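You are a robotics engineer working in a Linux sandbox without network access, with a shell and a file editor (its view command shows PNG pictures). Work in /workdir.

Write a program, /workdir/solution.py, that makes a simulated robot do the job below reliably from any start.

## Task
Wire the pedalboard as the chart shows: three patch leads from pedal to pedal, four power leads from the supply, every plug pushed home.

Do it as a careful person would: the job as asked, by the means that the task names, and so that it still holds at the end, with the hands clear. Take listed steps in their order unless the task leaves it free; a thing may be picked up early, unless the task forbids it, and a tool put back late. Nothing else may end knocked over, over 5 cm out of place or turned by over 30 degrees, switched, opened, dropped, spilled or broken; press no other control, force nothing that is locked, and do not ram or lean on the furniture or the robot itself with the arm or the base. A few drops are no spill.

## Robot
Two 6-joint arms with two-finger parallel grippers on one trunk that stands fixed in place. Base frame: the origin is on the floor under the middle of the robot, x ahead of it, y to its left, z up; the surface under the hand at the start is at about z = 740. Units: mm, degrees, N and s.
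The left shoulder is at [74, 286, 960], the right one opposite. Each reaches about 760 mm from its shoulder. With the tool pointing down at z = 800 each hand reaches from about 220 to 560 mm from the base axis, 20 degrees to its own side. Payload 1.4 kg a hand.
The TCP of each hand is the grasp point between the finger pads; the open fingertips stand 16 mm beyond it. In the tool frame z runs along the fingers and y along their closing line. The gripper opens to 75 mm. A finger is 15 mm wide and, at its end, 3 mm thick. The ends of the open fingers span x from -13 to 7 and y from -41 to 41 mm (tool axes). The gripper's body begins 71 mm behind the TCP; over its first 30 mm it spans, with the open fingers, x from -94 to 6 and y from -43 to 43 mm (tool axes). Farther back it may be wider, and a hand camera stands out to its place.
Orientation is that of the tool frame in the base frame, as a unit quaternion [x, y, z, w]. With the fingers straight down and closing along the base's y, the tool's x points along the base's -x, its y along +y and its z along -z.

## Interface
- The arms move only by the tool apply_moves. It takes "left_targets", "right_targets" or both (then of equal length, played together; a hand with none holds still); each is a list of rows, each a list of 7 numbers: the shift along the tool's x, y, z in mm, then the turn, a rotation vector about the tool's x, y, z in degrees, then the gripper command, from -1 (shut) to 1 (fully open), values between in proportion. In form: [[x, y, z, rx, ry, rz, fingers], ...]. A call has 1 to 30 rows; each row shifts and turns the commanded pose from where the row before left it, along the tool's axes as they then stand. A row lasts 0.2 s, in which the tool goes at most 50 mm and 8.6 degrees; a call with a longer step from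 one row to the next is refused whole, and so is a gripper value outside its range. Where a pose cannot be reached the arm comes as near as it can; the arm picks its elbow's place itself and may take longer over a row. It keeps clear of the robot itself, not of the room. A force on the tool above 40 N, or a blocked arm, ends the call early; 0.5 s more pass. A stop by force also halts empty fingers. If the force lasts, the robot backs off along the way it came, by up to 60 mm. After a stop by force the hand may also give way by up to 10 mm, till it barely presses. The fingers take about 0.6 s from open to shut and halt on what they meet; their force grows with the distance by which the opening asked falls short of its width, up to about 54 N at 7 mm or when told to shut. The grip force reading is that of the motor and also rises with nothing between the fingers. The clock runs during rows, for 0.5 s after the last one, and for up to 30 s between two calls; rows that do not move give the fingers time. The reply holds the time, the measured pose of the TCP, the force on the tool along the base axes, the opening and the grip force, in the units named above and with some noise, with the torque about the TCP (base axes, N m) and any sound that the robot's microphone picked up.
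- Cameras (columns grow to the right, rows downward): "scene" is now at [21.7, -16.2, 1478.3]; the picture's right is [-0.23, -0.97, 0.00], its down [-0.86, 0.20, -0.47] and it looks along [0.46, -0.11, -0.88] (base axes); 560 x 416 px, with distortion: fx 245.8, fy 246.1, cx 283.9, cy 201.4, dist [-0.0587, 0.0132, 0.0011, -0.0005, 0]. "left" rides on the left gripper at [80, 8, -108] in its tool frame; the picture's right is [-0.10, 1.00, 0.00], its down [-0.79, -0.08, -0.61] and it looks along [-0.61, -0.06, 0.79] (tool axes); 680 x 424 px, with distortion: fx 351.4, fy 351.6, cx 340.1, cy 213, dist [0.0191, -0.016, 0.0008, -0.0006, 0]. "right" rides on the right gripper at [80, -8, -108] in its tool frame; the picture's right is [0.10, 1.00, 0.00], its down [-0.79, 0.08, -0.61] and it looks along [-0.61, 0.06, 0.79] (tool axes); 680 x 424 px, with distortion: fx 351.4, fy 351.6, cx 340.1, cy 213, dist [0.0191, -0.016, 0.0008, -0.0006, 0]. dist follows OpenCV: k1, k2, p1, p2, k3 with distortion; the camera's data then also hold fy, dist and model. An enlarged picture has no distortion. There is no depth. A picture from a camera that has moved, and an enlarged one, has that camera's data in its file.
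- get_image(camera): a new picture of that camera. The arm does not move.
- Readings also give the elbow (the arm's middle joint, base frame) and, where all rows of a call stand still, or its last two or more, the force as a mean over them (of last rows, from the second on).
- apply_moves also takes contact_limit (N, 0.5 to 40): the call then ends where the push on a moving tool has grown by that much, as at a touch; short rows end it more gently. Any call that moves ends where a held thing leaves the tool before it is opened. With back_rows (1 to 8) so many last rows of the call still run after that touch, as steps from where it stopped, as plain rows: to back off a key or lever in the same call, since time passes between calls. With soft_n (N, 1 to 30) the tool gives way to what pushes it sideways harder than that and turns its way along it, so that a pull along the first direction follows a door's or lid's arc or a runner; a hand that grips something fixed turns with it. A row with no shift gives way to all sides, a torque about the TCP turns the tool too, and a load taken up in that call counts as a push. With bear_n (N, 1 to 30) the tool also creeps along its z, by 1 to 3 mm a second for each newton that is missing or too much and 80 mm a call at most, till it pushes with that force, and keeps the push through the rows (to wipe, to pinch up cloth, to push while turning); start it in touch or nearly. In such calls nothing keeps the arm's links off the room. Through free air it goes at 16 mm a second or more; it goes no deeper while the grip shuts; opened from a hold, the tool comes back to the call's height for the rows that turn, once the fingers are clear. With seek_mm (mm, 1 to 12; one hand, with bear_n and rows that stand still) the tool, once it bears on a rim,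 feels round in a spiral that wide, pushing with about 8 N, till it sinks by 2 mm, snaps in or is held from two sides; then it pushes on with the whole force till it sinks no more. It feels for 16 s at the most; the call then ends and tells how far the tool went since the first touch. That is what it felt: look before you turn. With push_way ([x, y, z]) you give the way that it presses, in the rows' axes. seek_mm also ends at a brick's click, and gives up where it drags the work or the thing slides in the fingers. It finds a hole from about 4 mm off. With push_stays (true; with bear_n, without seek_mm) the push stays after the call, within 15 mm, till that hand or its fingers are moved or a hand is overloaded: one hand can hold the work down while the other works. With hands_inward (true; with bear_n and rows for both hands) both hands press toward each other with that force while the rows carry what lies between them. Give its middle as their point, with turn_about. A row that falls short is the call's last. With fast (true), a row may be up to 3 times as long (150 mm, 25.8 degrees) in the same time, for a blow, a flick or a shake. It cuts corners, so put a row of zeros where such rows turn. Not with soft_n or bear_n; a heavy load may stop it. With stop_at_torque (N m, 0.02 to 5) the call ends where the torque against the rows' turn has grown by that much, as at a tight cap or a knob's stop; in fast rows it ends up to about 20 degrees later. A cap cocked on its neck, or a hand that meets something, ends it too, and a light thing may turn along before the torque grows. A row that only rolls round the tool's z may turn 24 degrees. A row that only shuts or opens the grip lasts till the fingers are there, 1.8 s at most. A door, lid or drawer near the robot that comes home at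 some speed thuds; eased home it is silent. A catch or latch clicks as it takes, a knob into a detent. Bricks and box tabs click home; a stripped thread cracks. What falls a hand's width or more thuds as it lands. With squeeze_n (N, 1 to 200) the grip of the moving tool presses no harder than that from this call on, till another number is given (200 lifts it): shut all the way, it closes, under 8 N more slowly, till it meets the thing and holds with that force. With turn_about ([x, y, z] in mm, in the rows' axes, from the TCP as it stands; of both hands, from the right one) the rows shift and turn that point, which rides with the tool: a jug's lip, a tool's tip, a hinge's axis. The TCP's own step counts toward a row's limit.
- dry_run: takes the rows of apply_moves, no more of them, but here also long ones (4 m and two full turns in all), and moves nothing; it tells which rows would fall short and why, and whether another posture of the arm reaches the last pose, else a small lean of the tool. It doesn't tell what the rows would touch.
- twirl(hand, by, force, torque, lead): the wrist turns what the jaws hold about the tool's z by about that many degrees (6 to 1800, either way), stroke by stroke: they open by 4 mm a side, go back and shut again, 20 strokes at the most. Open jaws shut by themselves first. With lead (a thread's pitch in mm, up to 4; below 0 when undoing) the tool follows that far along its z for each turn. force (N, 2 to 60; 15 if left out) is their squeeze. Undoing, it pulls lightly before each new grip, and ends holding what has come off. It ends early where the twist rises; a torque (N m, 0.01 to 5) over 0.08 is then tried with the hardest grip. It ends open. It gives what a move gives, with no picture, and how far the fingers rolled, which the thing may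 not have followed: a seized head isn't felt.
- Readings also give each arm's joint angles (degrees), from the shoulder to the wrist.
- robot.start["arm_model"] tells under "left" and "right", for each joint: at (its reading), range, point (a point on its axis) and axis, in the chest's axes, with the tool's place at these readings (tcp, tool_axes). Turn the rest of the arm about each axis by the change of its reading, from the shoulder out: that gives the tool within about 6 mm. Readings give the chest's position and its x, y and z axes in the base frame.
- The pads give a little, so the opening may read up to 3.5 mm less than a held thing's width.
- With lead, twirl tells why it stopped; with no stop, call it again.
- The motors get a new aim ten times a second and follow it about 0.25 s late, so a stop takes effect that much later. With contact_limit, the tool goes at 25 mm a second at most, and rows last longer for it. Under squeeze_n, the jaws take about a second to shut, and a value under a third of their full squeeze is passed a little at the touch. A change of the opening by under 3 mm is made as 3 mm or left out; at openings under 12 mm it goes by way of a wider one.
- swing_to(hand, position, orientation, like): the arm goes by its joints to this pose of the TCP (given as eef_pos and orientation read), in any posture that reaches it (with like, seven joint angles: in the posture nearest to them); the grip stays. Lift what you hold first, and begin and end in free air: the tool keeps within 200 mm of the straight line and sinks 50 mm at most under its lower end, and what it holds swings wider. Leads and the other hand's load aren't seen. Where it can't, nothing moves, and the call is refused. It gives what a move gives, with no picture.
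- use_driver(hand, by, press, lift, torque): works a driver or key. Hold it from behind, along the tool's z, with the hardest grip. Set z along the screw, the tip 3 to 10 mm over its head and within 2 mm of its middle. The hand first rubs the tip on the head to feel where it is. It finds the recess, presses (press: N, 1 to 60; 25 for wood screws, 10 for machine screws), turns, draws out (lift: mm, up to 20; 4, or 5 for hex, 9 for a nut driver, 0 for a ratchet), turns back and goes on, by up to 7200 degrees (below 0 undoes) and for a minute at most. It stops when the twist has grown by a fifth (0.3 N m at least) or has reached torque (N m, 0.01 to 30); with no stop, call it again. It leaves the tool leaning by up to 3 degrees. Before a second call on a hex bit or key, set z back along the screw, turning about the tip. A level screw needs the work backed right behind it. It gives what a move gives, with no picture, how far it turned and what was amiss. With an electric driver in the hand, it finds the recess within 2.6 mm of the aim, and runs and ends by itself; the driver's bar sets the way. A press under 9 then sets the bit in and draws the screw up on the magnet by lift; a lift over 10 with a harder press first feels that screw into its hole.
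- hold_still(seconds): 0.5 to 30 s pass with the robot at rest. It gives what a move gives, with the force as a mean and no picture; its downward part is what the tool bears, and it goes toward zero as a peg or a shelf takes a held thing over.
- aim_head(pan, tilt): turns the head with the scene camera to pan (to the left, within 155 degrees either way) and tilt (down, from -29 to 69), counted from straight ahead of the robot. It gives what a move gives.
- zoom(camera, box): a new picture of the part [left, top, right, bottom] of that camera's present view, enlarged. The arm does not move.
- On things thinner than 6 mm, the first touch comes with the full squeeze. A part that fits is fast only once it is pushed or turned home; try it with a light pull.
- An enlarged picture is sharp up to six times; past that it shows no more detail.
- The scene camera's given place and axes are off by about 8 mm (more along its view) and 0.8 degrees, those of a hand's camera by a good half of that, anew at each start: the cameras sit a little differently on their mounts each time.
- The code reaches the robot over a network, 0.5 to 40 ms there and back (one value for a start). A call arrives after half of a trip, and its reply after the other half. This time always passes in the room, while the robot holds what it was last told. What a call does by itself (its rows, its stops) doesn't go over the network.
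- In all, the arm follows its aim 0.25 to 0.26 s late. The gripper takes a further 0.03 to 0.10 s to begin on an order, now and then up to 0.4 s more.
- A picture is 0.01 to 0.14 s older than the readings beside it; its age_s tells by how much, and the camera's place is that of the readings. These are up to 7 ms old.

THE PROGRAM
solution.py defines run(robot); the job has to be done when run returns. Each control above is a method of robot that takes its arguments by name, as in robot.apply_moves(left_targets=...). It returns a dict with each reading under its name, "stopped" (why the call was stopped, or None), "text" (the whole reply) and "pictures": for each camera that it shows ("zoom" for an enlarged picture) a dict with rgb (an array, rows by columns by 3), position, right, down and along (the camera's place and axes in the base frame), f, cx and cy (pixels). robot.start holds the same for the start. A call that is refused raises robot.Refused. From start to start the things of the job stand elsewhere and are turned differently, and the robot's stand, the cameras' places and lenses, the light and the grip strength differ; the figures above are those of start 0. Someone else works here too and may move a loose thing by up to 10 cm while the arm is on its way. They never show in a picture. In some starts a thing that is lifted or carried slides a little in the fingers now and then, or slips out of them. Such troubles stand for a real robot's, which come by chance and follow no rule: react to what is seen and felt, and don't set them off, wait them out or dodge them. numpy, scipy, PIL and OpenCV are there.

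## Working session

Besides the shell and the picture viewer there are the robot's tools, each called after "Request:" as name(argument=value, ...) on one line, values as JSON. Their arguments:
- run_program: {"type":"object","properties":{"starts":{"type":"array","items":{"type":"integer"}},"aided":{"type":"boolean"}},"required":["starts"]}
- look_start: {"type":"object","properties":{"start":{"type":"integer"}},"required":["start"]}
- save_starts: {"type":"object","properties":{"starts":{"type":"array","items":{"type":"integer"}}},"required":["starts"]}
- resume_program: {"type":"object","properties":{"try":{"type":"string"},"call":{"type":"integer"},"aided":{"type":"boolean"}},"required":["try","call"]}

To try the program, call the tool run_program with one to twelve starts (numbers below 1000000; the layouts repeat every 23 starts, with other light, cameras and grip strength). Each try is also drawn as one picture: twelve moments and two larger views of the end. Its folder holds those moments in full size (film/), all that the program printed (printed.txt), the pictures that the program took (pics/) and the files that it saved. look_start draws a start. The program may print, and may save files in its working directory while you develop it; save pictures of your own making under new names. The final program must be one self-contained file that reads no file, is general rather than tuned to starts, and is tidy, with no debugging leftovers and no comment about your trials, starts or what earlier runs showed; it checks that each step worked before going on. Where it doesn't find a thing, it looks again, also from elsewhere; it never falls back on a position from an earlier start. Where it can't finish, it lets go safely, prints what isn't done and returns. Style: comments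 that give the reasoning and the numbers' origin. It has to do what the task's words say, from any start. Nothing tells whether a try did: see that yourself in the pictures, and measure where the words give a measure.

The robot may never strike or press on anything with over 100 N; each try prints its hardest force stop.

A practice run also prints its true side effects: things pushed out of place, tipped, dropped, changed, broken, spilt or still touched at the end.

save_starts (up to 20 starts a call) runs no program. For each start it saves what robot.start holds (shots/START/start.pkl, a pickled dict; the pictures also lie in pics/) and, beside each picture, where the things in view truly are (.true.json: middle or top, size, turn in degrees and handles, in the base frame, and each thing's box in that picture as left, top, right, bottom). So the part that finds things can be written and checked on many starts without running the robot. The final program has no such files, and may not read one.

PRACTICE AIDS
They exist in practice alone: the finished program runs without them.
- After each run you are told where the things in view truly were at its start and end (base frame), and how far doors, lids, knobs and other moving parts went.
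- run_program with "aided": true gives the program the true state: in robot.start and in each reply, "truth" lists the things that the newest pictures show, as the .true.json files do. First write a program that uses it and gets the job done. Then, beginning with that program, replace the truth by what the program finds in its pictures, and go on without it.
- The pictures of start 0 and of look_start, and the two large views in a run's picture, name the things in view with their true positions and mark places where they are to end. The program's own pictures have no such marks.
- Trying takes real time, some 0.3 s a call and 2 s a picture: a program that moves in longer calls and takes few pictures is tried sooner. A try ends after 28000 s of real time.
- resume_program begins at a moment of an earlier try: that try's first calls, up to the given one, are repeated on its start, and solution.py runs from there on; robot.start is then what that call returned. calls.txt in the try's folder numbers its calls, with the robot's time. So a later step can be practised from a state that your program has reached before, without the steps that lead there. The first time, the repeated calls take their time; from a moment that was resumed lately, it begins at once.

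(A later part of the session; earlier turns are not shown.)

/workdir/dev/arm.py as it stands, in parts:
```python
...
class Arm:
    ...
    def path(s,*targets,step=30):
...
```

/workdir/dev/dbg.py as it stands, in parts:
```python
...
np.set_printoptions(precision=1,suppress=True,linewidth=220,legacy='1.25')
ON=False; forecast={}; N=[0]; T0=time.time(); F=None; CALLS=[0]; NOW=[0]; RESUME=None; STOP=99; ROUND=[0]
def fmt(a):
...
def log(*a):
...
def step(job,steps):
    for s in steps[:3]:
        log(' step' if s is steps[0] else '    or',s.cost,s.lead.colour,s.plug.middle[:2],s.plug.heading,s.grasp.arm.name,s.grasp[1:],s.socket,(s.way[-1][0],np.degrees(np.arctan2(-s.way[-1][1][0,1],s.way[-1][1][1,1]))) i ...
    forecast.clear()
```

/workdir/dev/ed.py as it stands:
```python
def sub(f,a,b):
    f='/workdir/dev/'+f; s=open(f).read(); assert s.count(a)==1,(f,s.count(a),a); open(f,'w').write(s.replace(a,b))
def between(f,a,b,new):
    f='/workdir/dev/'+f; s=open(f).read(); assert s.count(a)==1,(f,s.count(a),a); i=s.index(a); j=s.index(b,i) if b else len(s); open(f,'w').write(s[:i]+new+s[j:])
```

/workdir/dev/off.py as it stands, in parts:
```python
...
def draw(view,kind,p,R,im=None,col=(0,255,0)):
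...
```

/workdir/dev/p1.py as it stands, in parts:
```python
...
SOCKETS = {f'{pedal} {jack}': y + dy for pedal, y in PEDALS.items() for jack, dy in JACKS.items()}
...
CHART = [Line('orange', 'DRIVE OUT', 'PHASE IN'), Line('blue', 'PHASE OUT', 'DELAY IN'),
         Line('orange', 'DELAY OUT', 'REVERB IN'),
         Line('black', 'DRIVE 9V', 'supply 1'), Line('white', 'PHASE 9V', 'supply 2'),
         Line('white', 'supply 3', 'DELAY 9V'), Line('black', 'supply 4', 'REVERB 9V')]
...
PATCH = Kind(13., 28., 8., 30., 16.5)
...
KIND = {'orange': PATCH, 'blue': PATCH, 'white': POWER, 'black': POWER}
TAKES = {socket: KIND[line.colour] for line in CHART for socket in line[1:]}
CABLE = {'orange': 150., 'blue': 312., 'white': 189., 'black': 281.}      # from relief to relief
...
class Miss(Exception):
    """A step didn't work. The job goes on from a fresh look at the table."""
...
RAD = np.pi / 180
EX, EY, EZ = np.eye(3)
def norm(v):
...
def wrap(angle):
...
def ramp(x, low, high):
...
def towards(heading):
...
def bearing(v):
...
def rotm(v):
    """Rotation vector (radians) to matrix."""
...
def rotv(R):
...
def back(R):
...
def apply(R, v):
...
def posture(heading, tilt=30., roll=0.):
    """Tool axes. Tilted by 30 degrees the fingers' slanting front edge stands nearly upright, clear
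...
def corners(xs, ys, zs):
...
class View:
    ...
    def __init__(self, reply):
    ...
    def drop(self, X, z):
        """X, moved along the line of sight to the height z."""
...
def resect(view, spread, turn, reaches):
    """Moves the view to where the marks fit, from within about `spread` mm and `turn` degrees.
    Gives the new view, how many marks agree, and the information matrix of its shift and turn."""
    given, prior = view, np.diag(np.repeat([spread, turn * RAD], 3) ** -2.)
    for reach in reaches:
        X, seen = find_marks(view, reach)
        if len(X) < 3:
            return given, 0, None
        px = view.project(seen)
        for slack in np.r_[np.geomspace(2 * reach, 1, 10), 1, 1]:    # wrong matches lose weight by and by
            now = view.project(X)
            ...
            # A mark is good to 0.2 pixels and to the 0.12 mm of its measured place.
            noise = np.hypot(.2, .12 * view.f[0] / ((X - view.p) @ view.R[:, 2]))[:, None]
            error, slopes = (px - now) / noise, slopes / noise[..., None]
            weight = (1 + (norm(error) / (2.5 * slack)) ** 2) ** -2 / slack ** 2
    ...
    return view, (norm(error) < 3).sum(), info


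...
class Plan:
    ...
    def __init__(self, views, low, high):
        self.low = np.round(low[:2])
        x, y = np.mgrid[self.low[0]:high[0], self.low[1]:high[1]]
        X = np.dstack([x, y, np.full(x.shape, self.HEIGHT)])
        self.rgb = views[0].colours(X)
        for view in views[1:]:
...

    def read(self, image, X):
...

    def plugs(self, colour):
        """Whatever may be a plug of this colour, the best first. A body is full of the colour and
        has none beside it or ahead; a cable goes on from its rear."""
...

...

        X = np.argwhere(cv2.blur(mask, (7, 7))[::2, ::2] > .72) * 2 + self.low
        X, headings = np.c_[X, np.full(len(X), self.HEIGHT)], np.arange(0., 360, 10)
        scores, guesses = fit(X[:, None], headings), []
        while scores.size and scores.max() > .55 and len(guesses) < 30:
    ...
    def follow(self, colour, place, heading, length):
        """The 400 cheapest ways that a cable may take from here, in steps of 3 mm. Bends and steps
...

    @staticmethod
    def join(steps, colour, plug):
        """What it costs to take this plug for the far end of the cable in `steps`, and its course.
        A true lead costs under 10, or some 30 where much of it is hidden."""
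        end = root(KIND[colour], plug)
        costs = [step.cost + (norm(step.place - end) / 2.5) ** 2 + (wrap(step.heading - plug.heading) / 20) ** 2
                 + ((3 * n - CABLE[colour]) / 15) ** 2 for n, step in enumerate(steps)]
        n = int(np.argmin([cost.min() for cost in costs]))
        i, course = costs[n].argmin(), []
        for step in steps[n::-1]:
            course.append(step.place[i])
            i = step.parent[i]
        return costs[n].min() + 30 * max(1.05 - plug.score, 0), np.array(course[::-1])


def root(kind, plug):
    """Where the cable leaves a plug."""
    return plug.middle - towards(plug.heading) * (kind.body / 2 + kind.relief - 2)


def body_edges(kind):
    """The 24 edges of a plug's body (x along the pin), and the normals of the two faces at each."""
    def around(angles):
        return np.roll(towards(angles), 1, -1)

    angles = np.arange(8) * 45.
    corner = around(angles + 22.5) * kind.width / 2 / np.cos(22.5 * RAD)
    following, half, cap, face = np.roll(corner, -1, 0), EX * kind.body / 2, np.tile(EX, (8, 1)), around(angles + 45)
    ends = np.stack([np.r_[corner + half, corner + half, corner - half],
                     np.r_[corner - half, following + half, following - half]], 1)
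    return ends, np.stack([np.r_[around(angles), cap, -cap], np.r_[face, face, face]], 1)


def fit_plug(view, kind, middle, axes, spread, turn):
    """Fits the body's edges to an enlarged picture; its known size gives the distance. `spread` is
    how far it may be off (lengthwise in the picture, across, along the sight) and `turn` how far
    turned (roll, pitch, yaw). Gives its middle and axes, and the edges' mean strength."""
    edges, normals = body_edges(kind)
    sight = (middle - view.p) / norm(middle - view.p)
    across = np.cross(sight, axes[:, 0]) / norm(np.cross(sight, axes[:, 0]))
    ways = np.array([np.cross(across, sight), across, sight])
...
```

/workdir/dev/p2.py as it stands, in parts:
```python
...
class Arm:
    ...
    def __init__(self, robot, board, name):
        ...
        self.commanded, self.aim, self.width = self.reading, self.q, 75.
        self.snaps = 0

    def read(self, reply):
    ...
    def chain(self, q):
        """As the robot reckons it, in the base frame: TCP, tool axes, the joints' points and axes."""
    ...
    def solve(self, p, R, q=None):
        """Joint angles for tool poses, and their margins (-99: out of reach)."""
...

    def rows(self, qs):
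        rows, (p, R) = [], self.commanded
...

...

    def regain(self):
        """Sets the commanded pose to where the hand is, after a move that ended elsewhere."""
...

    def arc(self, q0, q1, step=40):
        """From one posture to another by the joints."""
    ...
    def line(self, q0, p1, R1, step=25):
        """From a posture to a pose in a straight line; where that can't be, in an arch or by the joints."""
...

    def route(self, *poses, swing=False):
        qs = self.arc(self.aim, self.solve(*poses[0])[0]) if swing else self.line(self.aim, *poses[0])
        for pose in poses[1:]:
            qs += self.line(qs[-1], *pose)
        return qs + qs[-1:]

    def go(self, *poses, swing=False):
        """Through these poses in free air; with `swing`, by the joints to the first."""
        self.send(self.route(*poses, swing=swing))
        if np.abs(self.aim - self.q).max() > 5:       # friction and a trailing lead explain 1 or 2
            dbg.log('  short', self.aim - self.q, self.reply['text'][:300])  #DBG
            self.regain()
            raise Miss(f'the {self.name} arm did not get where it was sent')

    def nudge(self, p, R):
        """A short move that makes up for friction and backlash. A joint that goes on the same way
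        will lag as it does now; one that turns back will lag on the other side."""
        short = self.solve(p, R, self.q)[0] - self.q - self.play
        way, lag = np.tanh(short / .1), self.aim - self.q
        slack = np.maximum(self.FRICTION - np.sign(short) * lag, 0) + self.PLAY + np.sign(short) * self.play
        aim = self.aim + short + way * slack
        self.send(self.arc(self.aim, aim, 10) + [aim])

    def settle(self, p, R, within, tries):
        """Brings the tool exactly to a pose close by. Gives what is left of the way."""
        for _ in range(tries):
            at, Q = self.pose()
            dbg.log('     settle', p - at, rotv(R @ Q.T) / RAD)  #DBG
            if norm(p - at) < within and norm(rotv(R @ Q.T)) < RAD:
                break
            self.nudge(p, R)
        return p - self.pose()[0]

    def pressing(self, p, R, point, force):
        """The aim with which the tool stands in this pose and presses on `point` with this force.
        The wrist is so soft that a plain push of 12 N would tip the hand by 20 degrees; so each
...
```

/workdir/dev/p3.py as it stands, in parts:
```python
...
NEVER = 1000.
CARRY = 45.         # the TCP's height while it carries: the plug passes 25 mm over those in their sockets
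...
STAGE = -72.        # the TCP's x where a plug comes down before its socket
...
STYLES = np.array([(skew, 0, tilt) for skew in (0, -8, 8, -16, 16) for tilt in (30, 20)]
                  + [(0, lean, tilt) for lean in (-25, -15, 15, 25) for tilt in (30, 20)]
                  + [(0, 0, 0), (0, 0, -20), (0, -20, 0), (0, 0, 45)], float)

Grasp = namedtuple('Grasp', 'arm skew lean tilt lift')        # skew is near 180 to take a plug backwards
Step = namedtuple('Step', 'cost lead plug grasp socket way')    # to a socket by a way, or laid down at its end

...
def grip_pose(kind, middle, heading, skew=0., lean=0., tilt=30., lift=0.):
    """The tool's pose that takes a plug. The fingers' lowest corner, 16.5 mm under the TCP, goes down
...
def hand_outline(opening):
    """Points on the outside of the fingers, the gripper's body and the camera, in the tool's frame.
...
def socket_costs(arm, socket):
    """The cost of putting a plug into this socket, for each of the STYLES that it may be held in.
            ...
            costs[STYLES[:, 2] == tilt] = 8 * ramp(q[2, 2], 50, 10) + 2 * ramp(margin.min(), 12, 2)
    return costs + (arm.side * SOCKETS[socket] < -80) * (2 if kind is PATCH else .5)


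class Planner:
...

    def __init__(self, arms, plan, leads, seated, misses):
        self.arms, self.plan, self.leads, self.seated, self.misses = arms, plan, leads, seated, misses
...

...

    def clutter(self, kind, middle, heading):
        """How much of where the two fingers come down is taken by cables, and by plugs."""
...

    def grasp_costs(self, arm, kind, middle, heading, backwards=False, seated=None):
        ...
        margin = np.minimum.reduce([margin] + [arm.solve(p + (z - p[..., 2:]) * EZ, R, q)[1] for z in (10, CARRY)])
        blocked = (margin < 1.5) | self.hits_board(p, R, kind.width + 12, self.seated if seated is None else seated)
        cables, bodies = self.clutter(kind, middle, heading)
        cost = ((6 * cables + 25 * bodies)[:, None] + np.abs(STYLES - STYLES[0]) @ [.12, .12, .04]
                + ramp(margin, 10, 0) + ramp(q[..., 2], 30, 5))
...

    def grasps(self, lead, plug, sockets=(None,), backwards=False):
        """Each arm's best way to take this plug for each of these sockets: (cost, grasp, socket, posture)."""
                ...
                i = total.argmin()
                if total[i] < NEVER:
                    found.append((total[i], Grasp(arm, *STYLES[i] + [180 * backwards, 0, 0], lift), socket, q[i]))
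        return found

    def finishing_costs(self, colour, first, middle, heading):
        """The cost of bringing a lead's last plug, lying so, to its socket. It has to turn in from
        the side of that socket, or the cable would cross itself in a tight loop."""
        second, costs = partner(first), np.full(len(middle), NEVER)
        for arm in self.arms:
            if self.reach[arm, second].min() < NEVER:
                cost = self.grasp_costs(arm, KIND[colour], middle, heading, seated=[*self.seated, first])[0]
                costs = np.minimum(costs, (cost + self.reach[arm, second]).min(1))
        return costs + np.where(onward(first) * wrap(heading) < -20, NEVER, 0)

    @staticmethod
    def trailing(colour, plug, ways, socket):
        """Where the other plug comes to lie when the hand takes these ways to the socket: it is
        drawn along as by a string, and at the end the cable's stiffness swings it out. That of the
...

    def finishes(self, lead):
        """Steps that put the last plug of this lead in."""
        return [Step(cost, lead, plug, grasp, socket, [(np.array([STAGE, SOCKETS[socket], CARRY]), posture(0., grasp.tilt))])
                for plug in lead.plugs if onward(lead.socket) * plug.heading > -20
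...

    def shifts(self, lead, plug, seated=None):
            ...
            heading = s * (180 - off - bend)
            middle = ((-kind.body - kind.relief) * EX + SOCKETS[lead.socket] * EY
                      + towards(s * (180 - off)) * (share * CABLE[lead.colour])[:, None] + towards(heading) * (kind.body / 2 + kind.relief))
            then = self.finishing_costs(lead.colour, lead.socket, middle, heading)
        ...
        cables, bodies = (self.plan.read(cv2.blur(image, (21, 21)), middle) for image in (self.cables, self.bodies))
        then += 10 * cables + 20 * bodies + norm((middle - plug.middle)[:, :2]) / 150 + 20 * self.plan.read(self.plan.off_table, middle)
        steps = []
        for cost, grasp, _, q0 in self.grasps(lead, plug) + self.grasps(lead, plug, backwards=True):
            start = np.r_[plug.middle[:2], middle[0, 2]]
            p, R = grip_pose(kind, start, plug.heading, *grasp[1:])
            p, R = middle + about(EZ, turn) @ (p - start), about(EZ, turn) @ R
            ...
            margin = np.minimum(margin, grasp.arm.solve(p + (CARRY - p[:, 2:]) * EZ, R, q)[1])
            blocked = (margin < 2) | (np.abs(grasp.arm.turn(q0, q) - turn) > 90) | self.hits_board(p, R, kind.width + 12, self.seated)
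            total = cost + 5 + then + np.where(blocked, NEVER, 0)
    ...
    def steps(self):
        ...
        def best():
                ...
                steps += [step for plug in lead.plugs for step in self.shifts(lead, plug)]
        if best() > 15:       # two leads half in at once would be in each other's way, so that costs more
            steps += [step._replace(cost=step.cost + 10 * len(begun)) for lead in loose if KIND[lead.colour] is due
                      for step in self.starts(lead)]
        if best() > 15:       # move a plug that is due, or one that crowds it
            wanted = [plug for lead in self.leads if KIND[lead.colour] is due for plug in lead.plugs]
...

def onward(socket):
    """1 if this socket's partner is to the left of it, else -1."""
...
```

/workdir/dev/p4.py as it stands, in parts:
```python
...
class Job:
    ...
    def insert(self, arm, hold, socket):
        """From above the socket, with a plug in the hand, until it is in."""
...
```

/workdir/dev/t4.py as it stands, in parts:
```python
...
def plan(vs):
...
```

```bash
cd /workdir/dev; cp p1.py p1.v2; cp p2.py p2.v2; cp p3.py p3.v2; cp p4.py p4.v2; python3 - <<'E'
from ed import *
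# ---- p1
sub('p1.py','''    def plugs(self, colour):
''','''    def plugs(self, colour, headings=np.arange(0., 360, 10)):
''')
sub('p1.py','''        X, headings = np.c_[X, np.full(len(X), self.HEIGHT)], np.arange(0., 360, 10)
''','''        X = np.c_[X, np.full(len(X), self.HEIGHT)]
''')
sub('p1.py','''        x, y = np.mgrid[self.low[0]:high[0], self.low[1]:high[1]]
        X = np.dstack([x, y, np.full(x.shape, self.HEIGHT)])
''','''        x, y = np.mgrid[self.low[0]:high[0], self.low[1]:high[1]]
        self.places = X = np.dstack([x, y, np.full(x.shape, self.HEIGHT)])
''')
sub('p1.py','''    def plugs(self, colour, h''','''    def draw(self, image, X, value, width):
        cv2.polylines(image, [np.int32(X[:, :2] - self.low)[:, ::-1].copy()], False, value, width)

    def plugs(self, colour, h''')
# ---- p2
sub('p2.py','''        self.snaps = 0
''','''        self.other, self.snaps = None, 0
''')
between('p2.py','    def rows(self, qs):','    def regain(self):','''    def legs(self, qs):
        """The shifts and turns, in the tool's axes, from the commanded pose through these postures."""
        p, R = (np.concatenate([[now], then]) for now, then in zip(self.commanded, self.chain(np.array(qs))))
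        return np.hstack([apply(back(R[:-1]), np.diff(p, axis=0)), rotv(back(R[:-1]) @ R[1:]) / RAD])

    def send(self, qs, others=None):
        """Takes the arm through these postures; and, in step with it, the other arm through those."""
        moves = {self: qs, self.other: others} if others else {self: qs}
        legs = {arm: arm.legs(moves[arm]) for arm in moves}
        counts = np.max([norm(each.reshape(-1, 2, 3)) / (49, 8.5) for each in legs.values()], (0, 2)).astype(int) + 1   # a row's limits
        rows = {arm: np.array([[*leg[:3] @ rotm(leg[3:] * RAD * i / n) / n, *leg[3:] / n, arm.width / 37.5 - 1]
                               for leg, n in zip(legs[arm], counts) for i in range(n)]) for arm in moves}
        for i in range(0, counts.sum(), 30):
            reply = self.robot.apply_moves(**{arm.name + '_targets': rows[arm][i:i + 30].tolist() for arm in moves})
            dbg.reply(reply)  #DBG
            self.read(reply)
            self.other.read(reply)
            self.snaps += 'snap' in reply['text']
            if reply['stopped'] or 'out of reach' in reply['text']:
                self.regain()
                self.other.regain()
                raise Miss(reply['stopped'] or f'the {self.name} arm fell short')
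        for arm in moves:
            arm.commanded, arm.aim = arm.chain(moves[arm][-1])[:2], moves[arm][-1]

''')
between('p2.py','    def route(self','    def nudge(','''    def route(self, *poses, swing=False):
        qs = self.arc(self.aim, self.solve(*poses[0])[0]) if swing else self.line(self.aim, *poses[0])
        for pose in poses[1:]:
            qs += self.line(qs[-1], *pose)
        return qs

    def lag(self):
        """How far the hand is held back from its aim. Friction and weight explain up to 10 mm."""
        return norm(self.commanded[0] - self.reading[0])

    def go(self, *poses, swing=False):
        """Through these poses in free air; with `swing`, by the joints to the first."""
        qs = self.route(*poses, swing=swing)
        self.send(qs + qs[-1:])
        if self.lag() > 35:
            dbg.log('  short', self.aim - self.q)  #DBG
            self.regain()
            raise Miss(f'the {self.name} arm did not get where it was sent')

    def carry(self, *poses):
        """Like `go`, with a lead in the hand. Should its cable catch, the soft arm would pull with
        about 10 N more for each 50 mm, so it goes in such stretches, and back if it is held."""
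        qs = [self.aim] + self.route(*poses)
        legs = self.legs(qs)
        ends = [*np.flatnonzero(np.diff(np.cumsum(norm(legs[:, :3]) + norm(legs[:, 3:])) // 60)) + 1, len(qs) - 1]
        for start, end in zip([0] + ends, ends):
            self.send(qs[start + 1:end + 1] or qs[-1:])
            dbg.lags.append(round(self.lag()))  #DBG
            if self.lag() > 22:
                dbg.log('  caught', self.pose()[0], self.commanded[0] - self.reading[0], self.reply[self.name + '_force'])  #DBG
                self.send(qs[end::-1])
                raise Miss('its cable has caught on something')
        dbg.log('  lags', dbg.lags); dbg.lags.clear()  #DBG

''')
sub('dbg.py','ON=False;','lags=[]; ON=False;')
sub('dbg.py','s.grasp[1:]','s.grasp.style,s.grasp.aside[:2]')
E
python3 - <<'E'
import sys; sys.path.insert(0,'/workdir/dev')
from ed import *
sub('p3.py','''Grasp = namedtuple('Grasp', 'arm skew lean tilt lift')        # skew is near 180 to take a plug backwards
''','''Style = namedtuple('Style', 'skew lean tilt lift')            # skew is near 180 to take a plug backwards
Grasp = namedtuple('Grasp', 'arm style aside')                # the hand comes down and goes up so far aside
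''')
sub('p3.py','''    return costs + (arm.side * SOCKETS[socket] < -80) * (2 if kind is PATCH else .5)
''','''    return costs + (arm.side * SOCKETS[socket] < 0) * (2.5 if kind is PATCH else 5)


def hits_board(p, R, opening, seated):
    """Whether the hand comes within 3 mm of the board's plate, pedals, knobs or plugs in their sockets."""
    x, y, z = np.moveaxis(p[..., None, :] + hand_outline(opening) @ back(R), -1, 0)
    hit = (x > -11) & (np.abs(y) < 318) & (z < -15)
    hit |= (np.abs(y) < 296) & (((x > -3) & (z < 25)) | ((x > 24) & (z < 46) & (np.abs(y) > 92)))
    for socket in seated:
        kind = TAKES[socket]
        hit |= (x > -kind.body - kind.relief - 8) & (np.abs(y - SOCKETS[socket]) < 11) & (z < 10)
    return hit.any(-1)
''')
between('p3.py','    def __init__(self, arms, plan','    def clutter(','''    def __init__(self, arms, head, plan, leads, seated, misses):
        self.arms, self.plan, self.leads, self.seated, self.misses = arms, plan, leads, seated, misses
        self.reach = {(arm, socket): socket_costs(arm, socket) for arm in arms for socket in TAKES if socket not in seated}
        # A finished lead is stiff enough to stand out from its sockets as an arch, 40 mm over the
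        # table and at most 170 mm far. It is what shows of its colour there besides the loose leads.
        masks = {colour: ramp(mask, .45, .8) for colour, mask in plan.masks.items()}
        arches = np.zeros(plan.rgb.shape[:2], np.float32)
        for colour in {line.colour for line in CHART if set(line[1:]) <= set(seated)}:
            arch = masks[colour] * (np.abs(plan.places - (-95, 0, 0))[..., :2] < (75, 280)).all(-1)
            for lead in (lead for lead in leads if lead.colour == colour):
                plan.draw(arch, lead.course, 0, 11)
                for plug in lead.plugs:
                    plan.draw(arch, np.array([root(KIND[colour], plug), plug.middle + 8 * towards(plug.heading)]), 0, 19)
            arches = np.maximum(arches, arch)
        overhead = plan.read(cv2.blur(arches, (3, 3)), head.drop(plan.places * [1, 1, 0], plan.HEIGHT))
        self.room = np.minimum(cv2.distanceTransform(np.uint8(overhead < .5), cv2.DIST_L2, 5), 100)
        self.cables = np.max(list(masks.values()), 0) * (1 - cv2.dilate(arches, np.ones((3, 3))))
        self.bodies = cv2.morphologyEx(self.cables, cv2.MORPH_OPEN, cv2.getStructuringElement(cv2.MORPH_ELLIPSE, (8, 8)))
        for lead in leads:        # bare metal has the table's grey, so the pins are drawn in
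            kind = KIND[lead.colour]
            for plug in lead.plugs:
                plan.draw(self.bodies, plug.middle + np.outer([kind.body / 2 + 4, kind.body / 2 + kind.pin - 2], towards(plug.heading)), .6, 5)

    def under_arch(self, middle, heading):
        """1 if a plug that lies so, or the fingers round it, would hook an arch when lifted; 0 if surely not."""
        X = middle[..., None, :] + np.array([[-14], [0], [14]]) * towards(heading)[..., None, :]
        return ramp(self.plan.read(self.room, X).min(-1), 24, 6)

''')
sub('p3.py','self.hits_board(p, R, kind.width + 12, self.seated if','hits_board(p, R, kind.width + 12, self.seated if')
sub('p3.py','| self.hits_board(p, R, kind.width + 12, self.seated)','| hits_board(p, R, kind.width + 12, self.seated)')
sub('p3.py','''        cost = ((6 * cables + 25 * bodies)[:, None] + np.abs''','''        cost = ((6 * cables + 25 * bodies + 3 * self.under_arch(middle, heading))[:, None] + np.abs''')
sub('p3.py','''                if total[i] < NEVER:
                    found.append((total[i], Grasp(arm, *STYLES[i] + [180 * backwards, 0, 0], lift), socket, q[i]))
        return found
''','''                if total[i] < NEVER:
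                    style = Style(*STYLES[i] + [180 * backwards, 0, 0], lift)
                    cost, aside = self.way_in(arm, kind, plug, style)
                    found.append((total[i] + cost, Grasp(arm, style, aside), socket, q[i]))
        return found

    def way_in(self, arm, kind, plug, style):
        """Where the hand comes down, seen from the plug, and what that costs. To a plug under an
        arch it slides in from the side, and the fingers push the arch out of the way."""
        if not self.under_arch(plug.middle, plug.heading):
            return 0, np.zeros(3)
        aside = np.multiply.outer(np.arange(0, 61, 10), towards(np.arange(0., 360, 30))).reshape(-1, 3)
        p, R = grip_pose(kind, plug.middle, plug.heading, *style)
        blocked = (arm.solve(p + aside + 7 * EZ, R)[1] < 1) | hits_board(p + aside + 7 * EZ, R, kind.width + 12, self.seated)
        costs = norm(aside) / 25 + 12 * self.under_arch(plug.middle + aside, plug.heading) + NEVER * blocked
        return costs.min(), aside[costs.argmin()]
''')
between('p3.py','    @staticmethod\n    def trailing(','    def finishes(','''    @staticmethod
    def dragging(colour, plug, other, socket, style):
        """Ways to a socket for a patch plug, whose lead is too stiff to hang: straight there; or
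        along the board, so that the rest trails towards the second socket; or first away from the
        board, which draws the rest into the open. With them, how each leaves the other plug."""
        kind, length, s = KIND[colour], CABLE[colour], onward(socket)
        start, end = np.array([min(plug.middle[0], STAGE), plug.middle[1], CARRY]), np.array([STAGE, SOCKETS[socket], CARRY])
        ways = np.array([[start, (2 * start + end) / 3, (start + 2 * end) / 3, end]]
                        + [[start, end + s * ahead * EY, end - s * beyond * EY, end]
                           for ahead, beyond in ((0, 70), (110, 0), (110, 60), (190, 70))]
                        + [[start, end - s * beyond * EY - 110 * EX, end - s * beyond * EY, end] for beyond in (0, 90)])
        headings = wrap(plug.heading + style.skew) * np.array([1, .7, .4, 0])
        poses = posture(headings, style.tilt, -style.lean * np.sign(headings[0]) * np.array([1, .5, 0, 0]))
        # The other plug is drawn along as by a string, and at the end the cable's stiffness swings it
        # out. That of the short leads leaves it within 24 degrees of the socket's axis, turned by 38 at most.
        place, heading = np.tile(root(kind, other) * [1, 1, 0], (len(ways), 1)), np.full(len(ways), other.heading)
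        anchor = outlet(socket)
        hands = [(hand * [1, 1, 0] - 10 * EX, 70) for i in range(3) for hand in np.linspace(ways[:, i], ways[:, i + 1], 20)]
        hands += [(hand, 36) for hand in np.linspace(hands[-1][0], anchor, 10)]
        for hand, height in hands:
            drawn = np.maximum(norm(place - hand) - .97 * np.sqrt(length ** 2 - height ** 2), 0)
            way = bearing(place - hand)
            place = place - towards(way) * drawn[:, None]
            heading = heading + wrap(way - heading) * (1 - np.exp(-drawn / 25))
        limp = ramp(length, 150, 300)
        place = anchor + towards(180 + np.clip(wrap(bearing(place - anchor) - 180), -24 - 56 * limp, 24 + 56 * limp)) * norm(place - anchor)[:, None]
        slack = ramp(norm(place - anchor) / length, .85, .55) * limp      # a slack cable lies anyhow
        heading = 180 + np.clip(wrap(heading - 180), -38 - 100 * limp, 38 + 100 * limp)
        return ways, poses, place + towards(heading) * (kind.body / 2 + kind.relief - 2), heading, slack

    @staticmethod
    def hanging(colour, plug, other, socket, style):
        """Ways to a socket for a power plug. Its lead is lifted until it hangs, which draws it out
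        from under any arch, and is let down over the arches, the other plug first. That one hangs
        65 mm behind the hand, tips over against the hand's way and stays as far as the cable lets it."""
        kind, length, s = KIND[colour], CABLE[colour], onward(socket)
        x, along, top = corners((-80, -105, -130), length * np.array([.15, .3, .45, .6]), (length + 10,)).T
        over, end = np.c_[x, SOCKETS[socket] + s * along, top], np.array([STAGE, SOCKETS[socket], CARRY])
        start = np.r_[plug.middle[:2], CARRY + 15]
        ways = np.stack(np.broadcast_arrays(start, np.array([min(start[0], -90), start[1], top[0]]), over, end), 1)
        headings = wrap(plug.heading + style.skew) * np.array([1, .4, 0, 0])
        # So high up the wrist reaches only with the hand more nearly level.
        poses = posture(headings, np.array([style.tilt, 52, 52, style.tilt]), -style.lean * np.sign(headings[0]) * np.array([1, 0, 0, 0]))
        chord = (over - 65 * EX + 12 * s * EY - outlet(socket)) * [1, 1, 0]
        share = np.minimum(norm(chord) / length, .9)
        heading = bearing(chord) - s * 190 * (1 - share)       # the slack bows out, away from the board
        place = outlet(socket) + towards(bearing(chord)) * (share * length)[:, None]
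        return ways, poses, place + towards(heading) * (kind.body / 2 + kind.relief - 2), heading, ramp(share, .75, .5)

    def starts(self, lead):
        """Steps that put a first plug of this loose lead in, weighed with the second to follow."""
        steps, travel = [], self.dragging if KIND[lead.colour] is PATCH else self.hanging
        sockets = [socket for line in CHART if line.colour == lead.colour and not set(line) & set(self.seated) for socket in line[1:]]
        # Leads with no plug beyond the reach of the arches to come should go first.
        hurry = 4 * min(ramp(np.hypot(plug.middle[0] / 170, plug.middle[1] / 290), 1.1, .9) for plug in lead.plugs)
        for plug in lead.plugs:
            other = next((p for p in lead.plugs if p is not plug), plug)
            for cost, grasp, socket, _ in self.grasps(lead, plug, sockets):
                start = plug._replace(middle=plug.middle + grasp.aside)
                ways, poses, middle, heading, slack = travel(lead.colour, start, other, socket, grasp.style)
                # The other plug may lie 15 degrees off the forecast; at the worst it has to be laid anew.
                then = [self.finishing_costs(lead.colour, socket, middle, heading + off) for off in (-15, 15)]
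                total = (cost + 4 - hurry + 10 * (other is plug) + norm(np.diff(ways[..., :2], axis=1)).sum(1) / 150
                         + np.minimum(then, 7).mean(0) + 3 * slack + 5 * self.under_arch(middle, heading)
                         + 10 * self.plan.read(self.plan.off_table, middle) + NEVER * (grasp.arm.solve(ways, poses)[1].min(1) < 1))
                i = total.argmin()
                steps.append(Step(total[i], lead, plug, grasp, socket, list(zip(ways[i], poses))))
                dbg.forecast[id(steps[-1].way)] = i, ways[i, 2, :2], middle[i, :2], wrap(heading[i])  #DBG
        return steps

''')
sub('p3.py','posture(0., grasp.tilt))])','posture(0., grasp.style.tilt))])')
sub('p3.py','''            middle = ((-kind.body - kind.relief) * EX + SOCKETS[lead.socket] * EY
                      + towards(s * (180 - off)) * (share''','''            middle = (outlet(lead.socket) + towards(s * (180 - off)) * (share''')
sub('p3.py','''[:, None] + towards(heading) * (kind.body / 2 + kind.relief))''','''[:, None]
                      + towards(heading) * (kind.body / 2 + kind.relief))''')
sub('p3.py','''        then += 10 * cables + 20 * bodies + norm((middle - plug.middle)[:, :2]) / 150 + 20 * self.plan.read(self.plan.off_table, middle)
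''','''        then += (10 * cables + 20 * bodies + 30 * self.under_arch(middle, heading) + 20 * self.plan.read(self.plan.off_table, middle)
                 + norm((middle - plug.middle)[:, :2]) / 150)
''')
sub('p3.py','plug.heading, *grasp[1:])','plug.heading, *grasp.style)')
sub('p3.py','''        if best() > 15:       # two''','''        if best() > 20:       # two''')
sub('p3.py','''        if best() > 15:       # move''','''        if best() > 20:       # move''')
sub('p3.py','''def onward(socket):''','''def outlet(socket):
    """Where the cable leaves the plug in this socket."""
    return np.array([-TAKES[socket].body - TAKES[socket].relief, SOCKETS[socket], 0])


def onward(socket):''')
E
```

```text
(no output)
```

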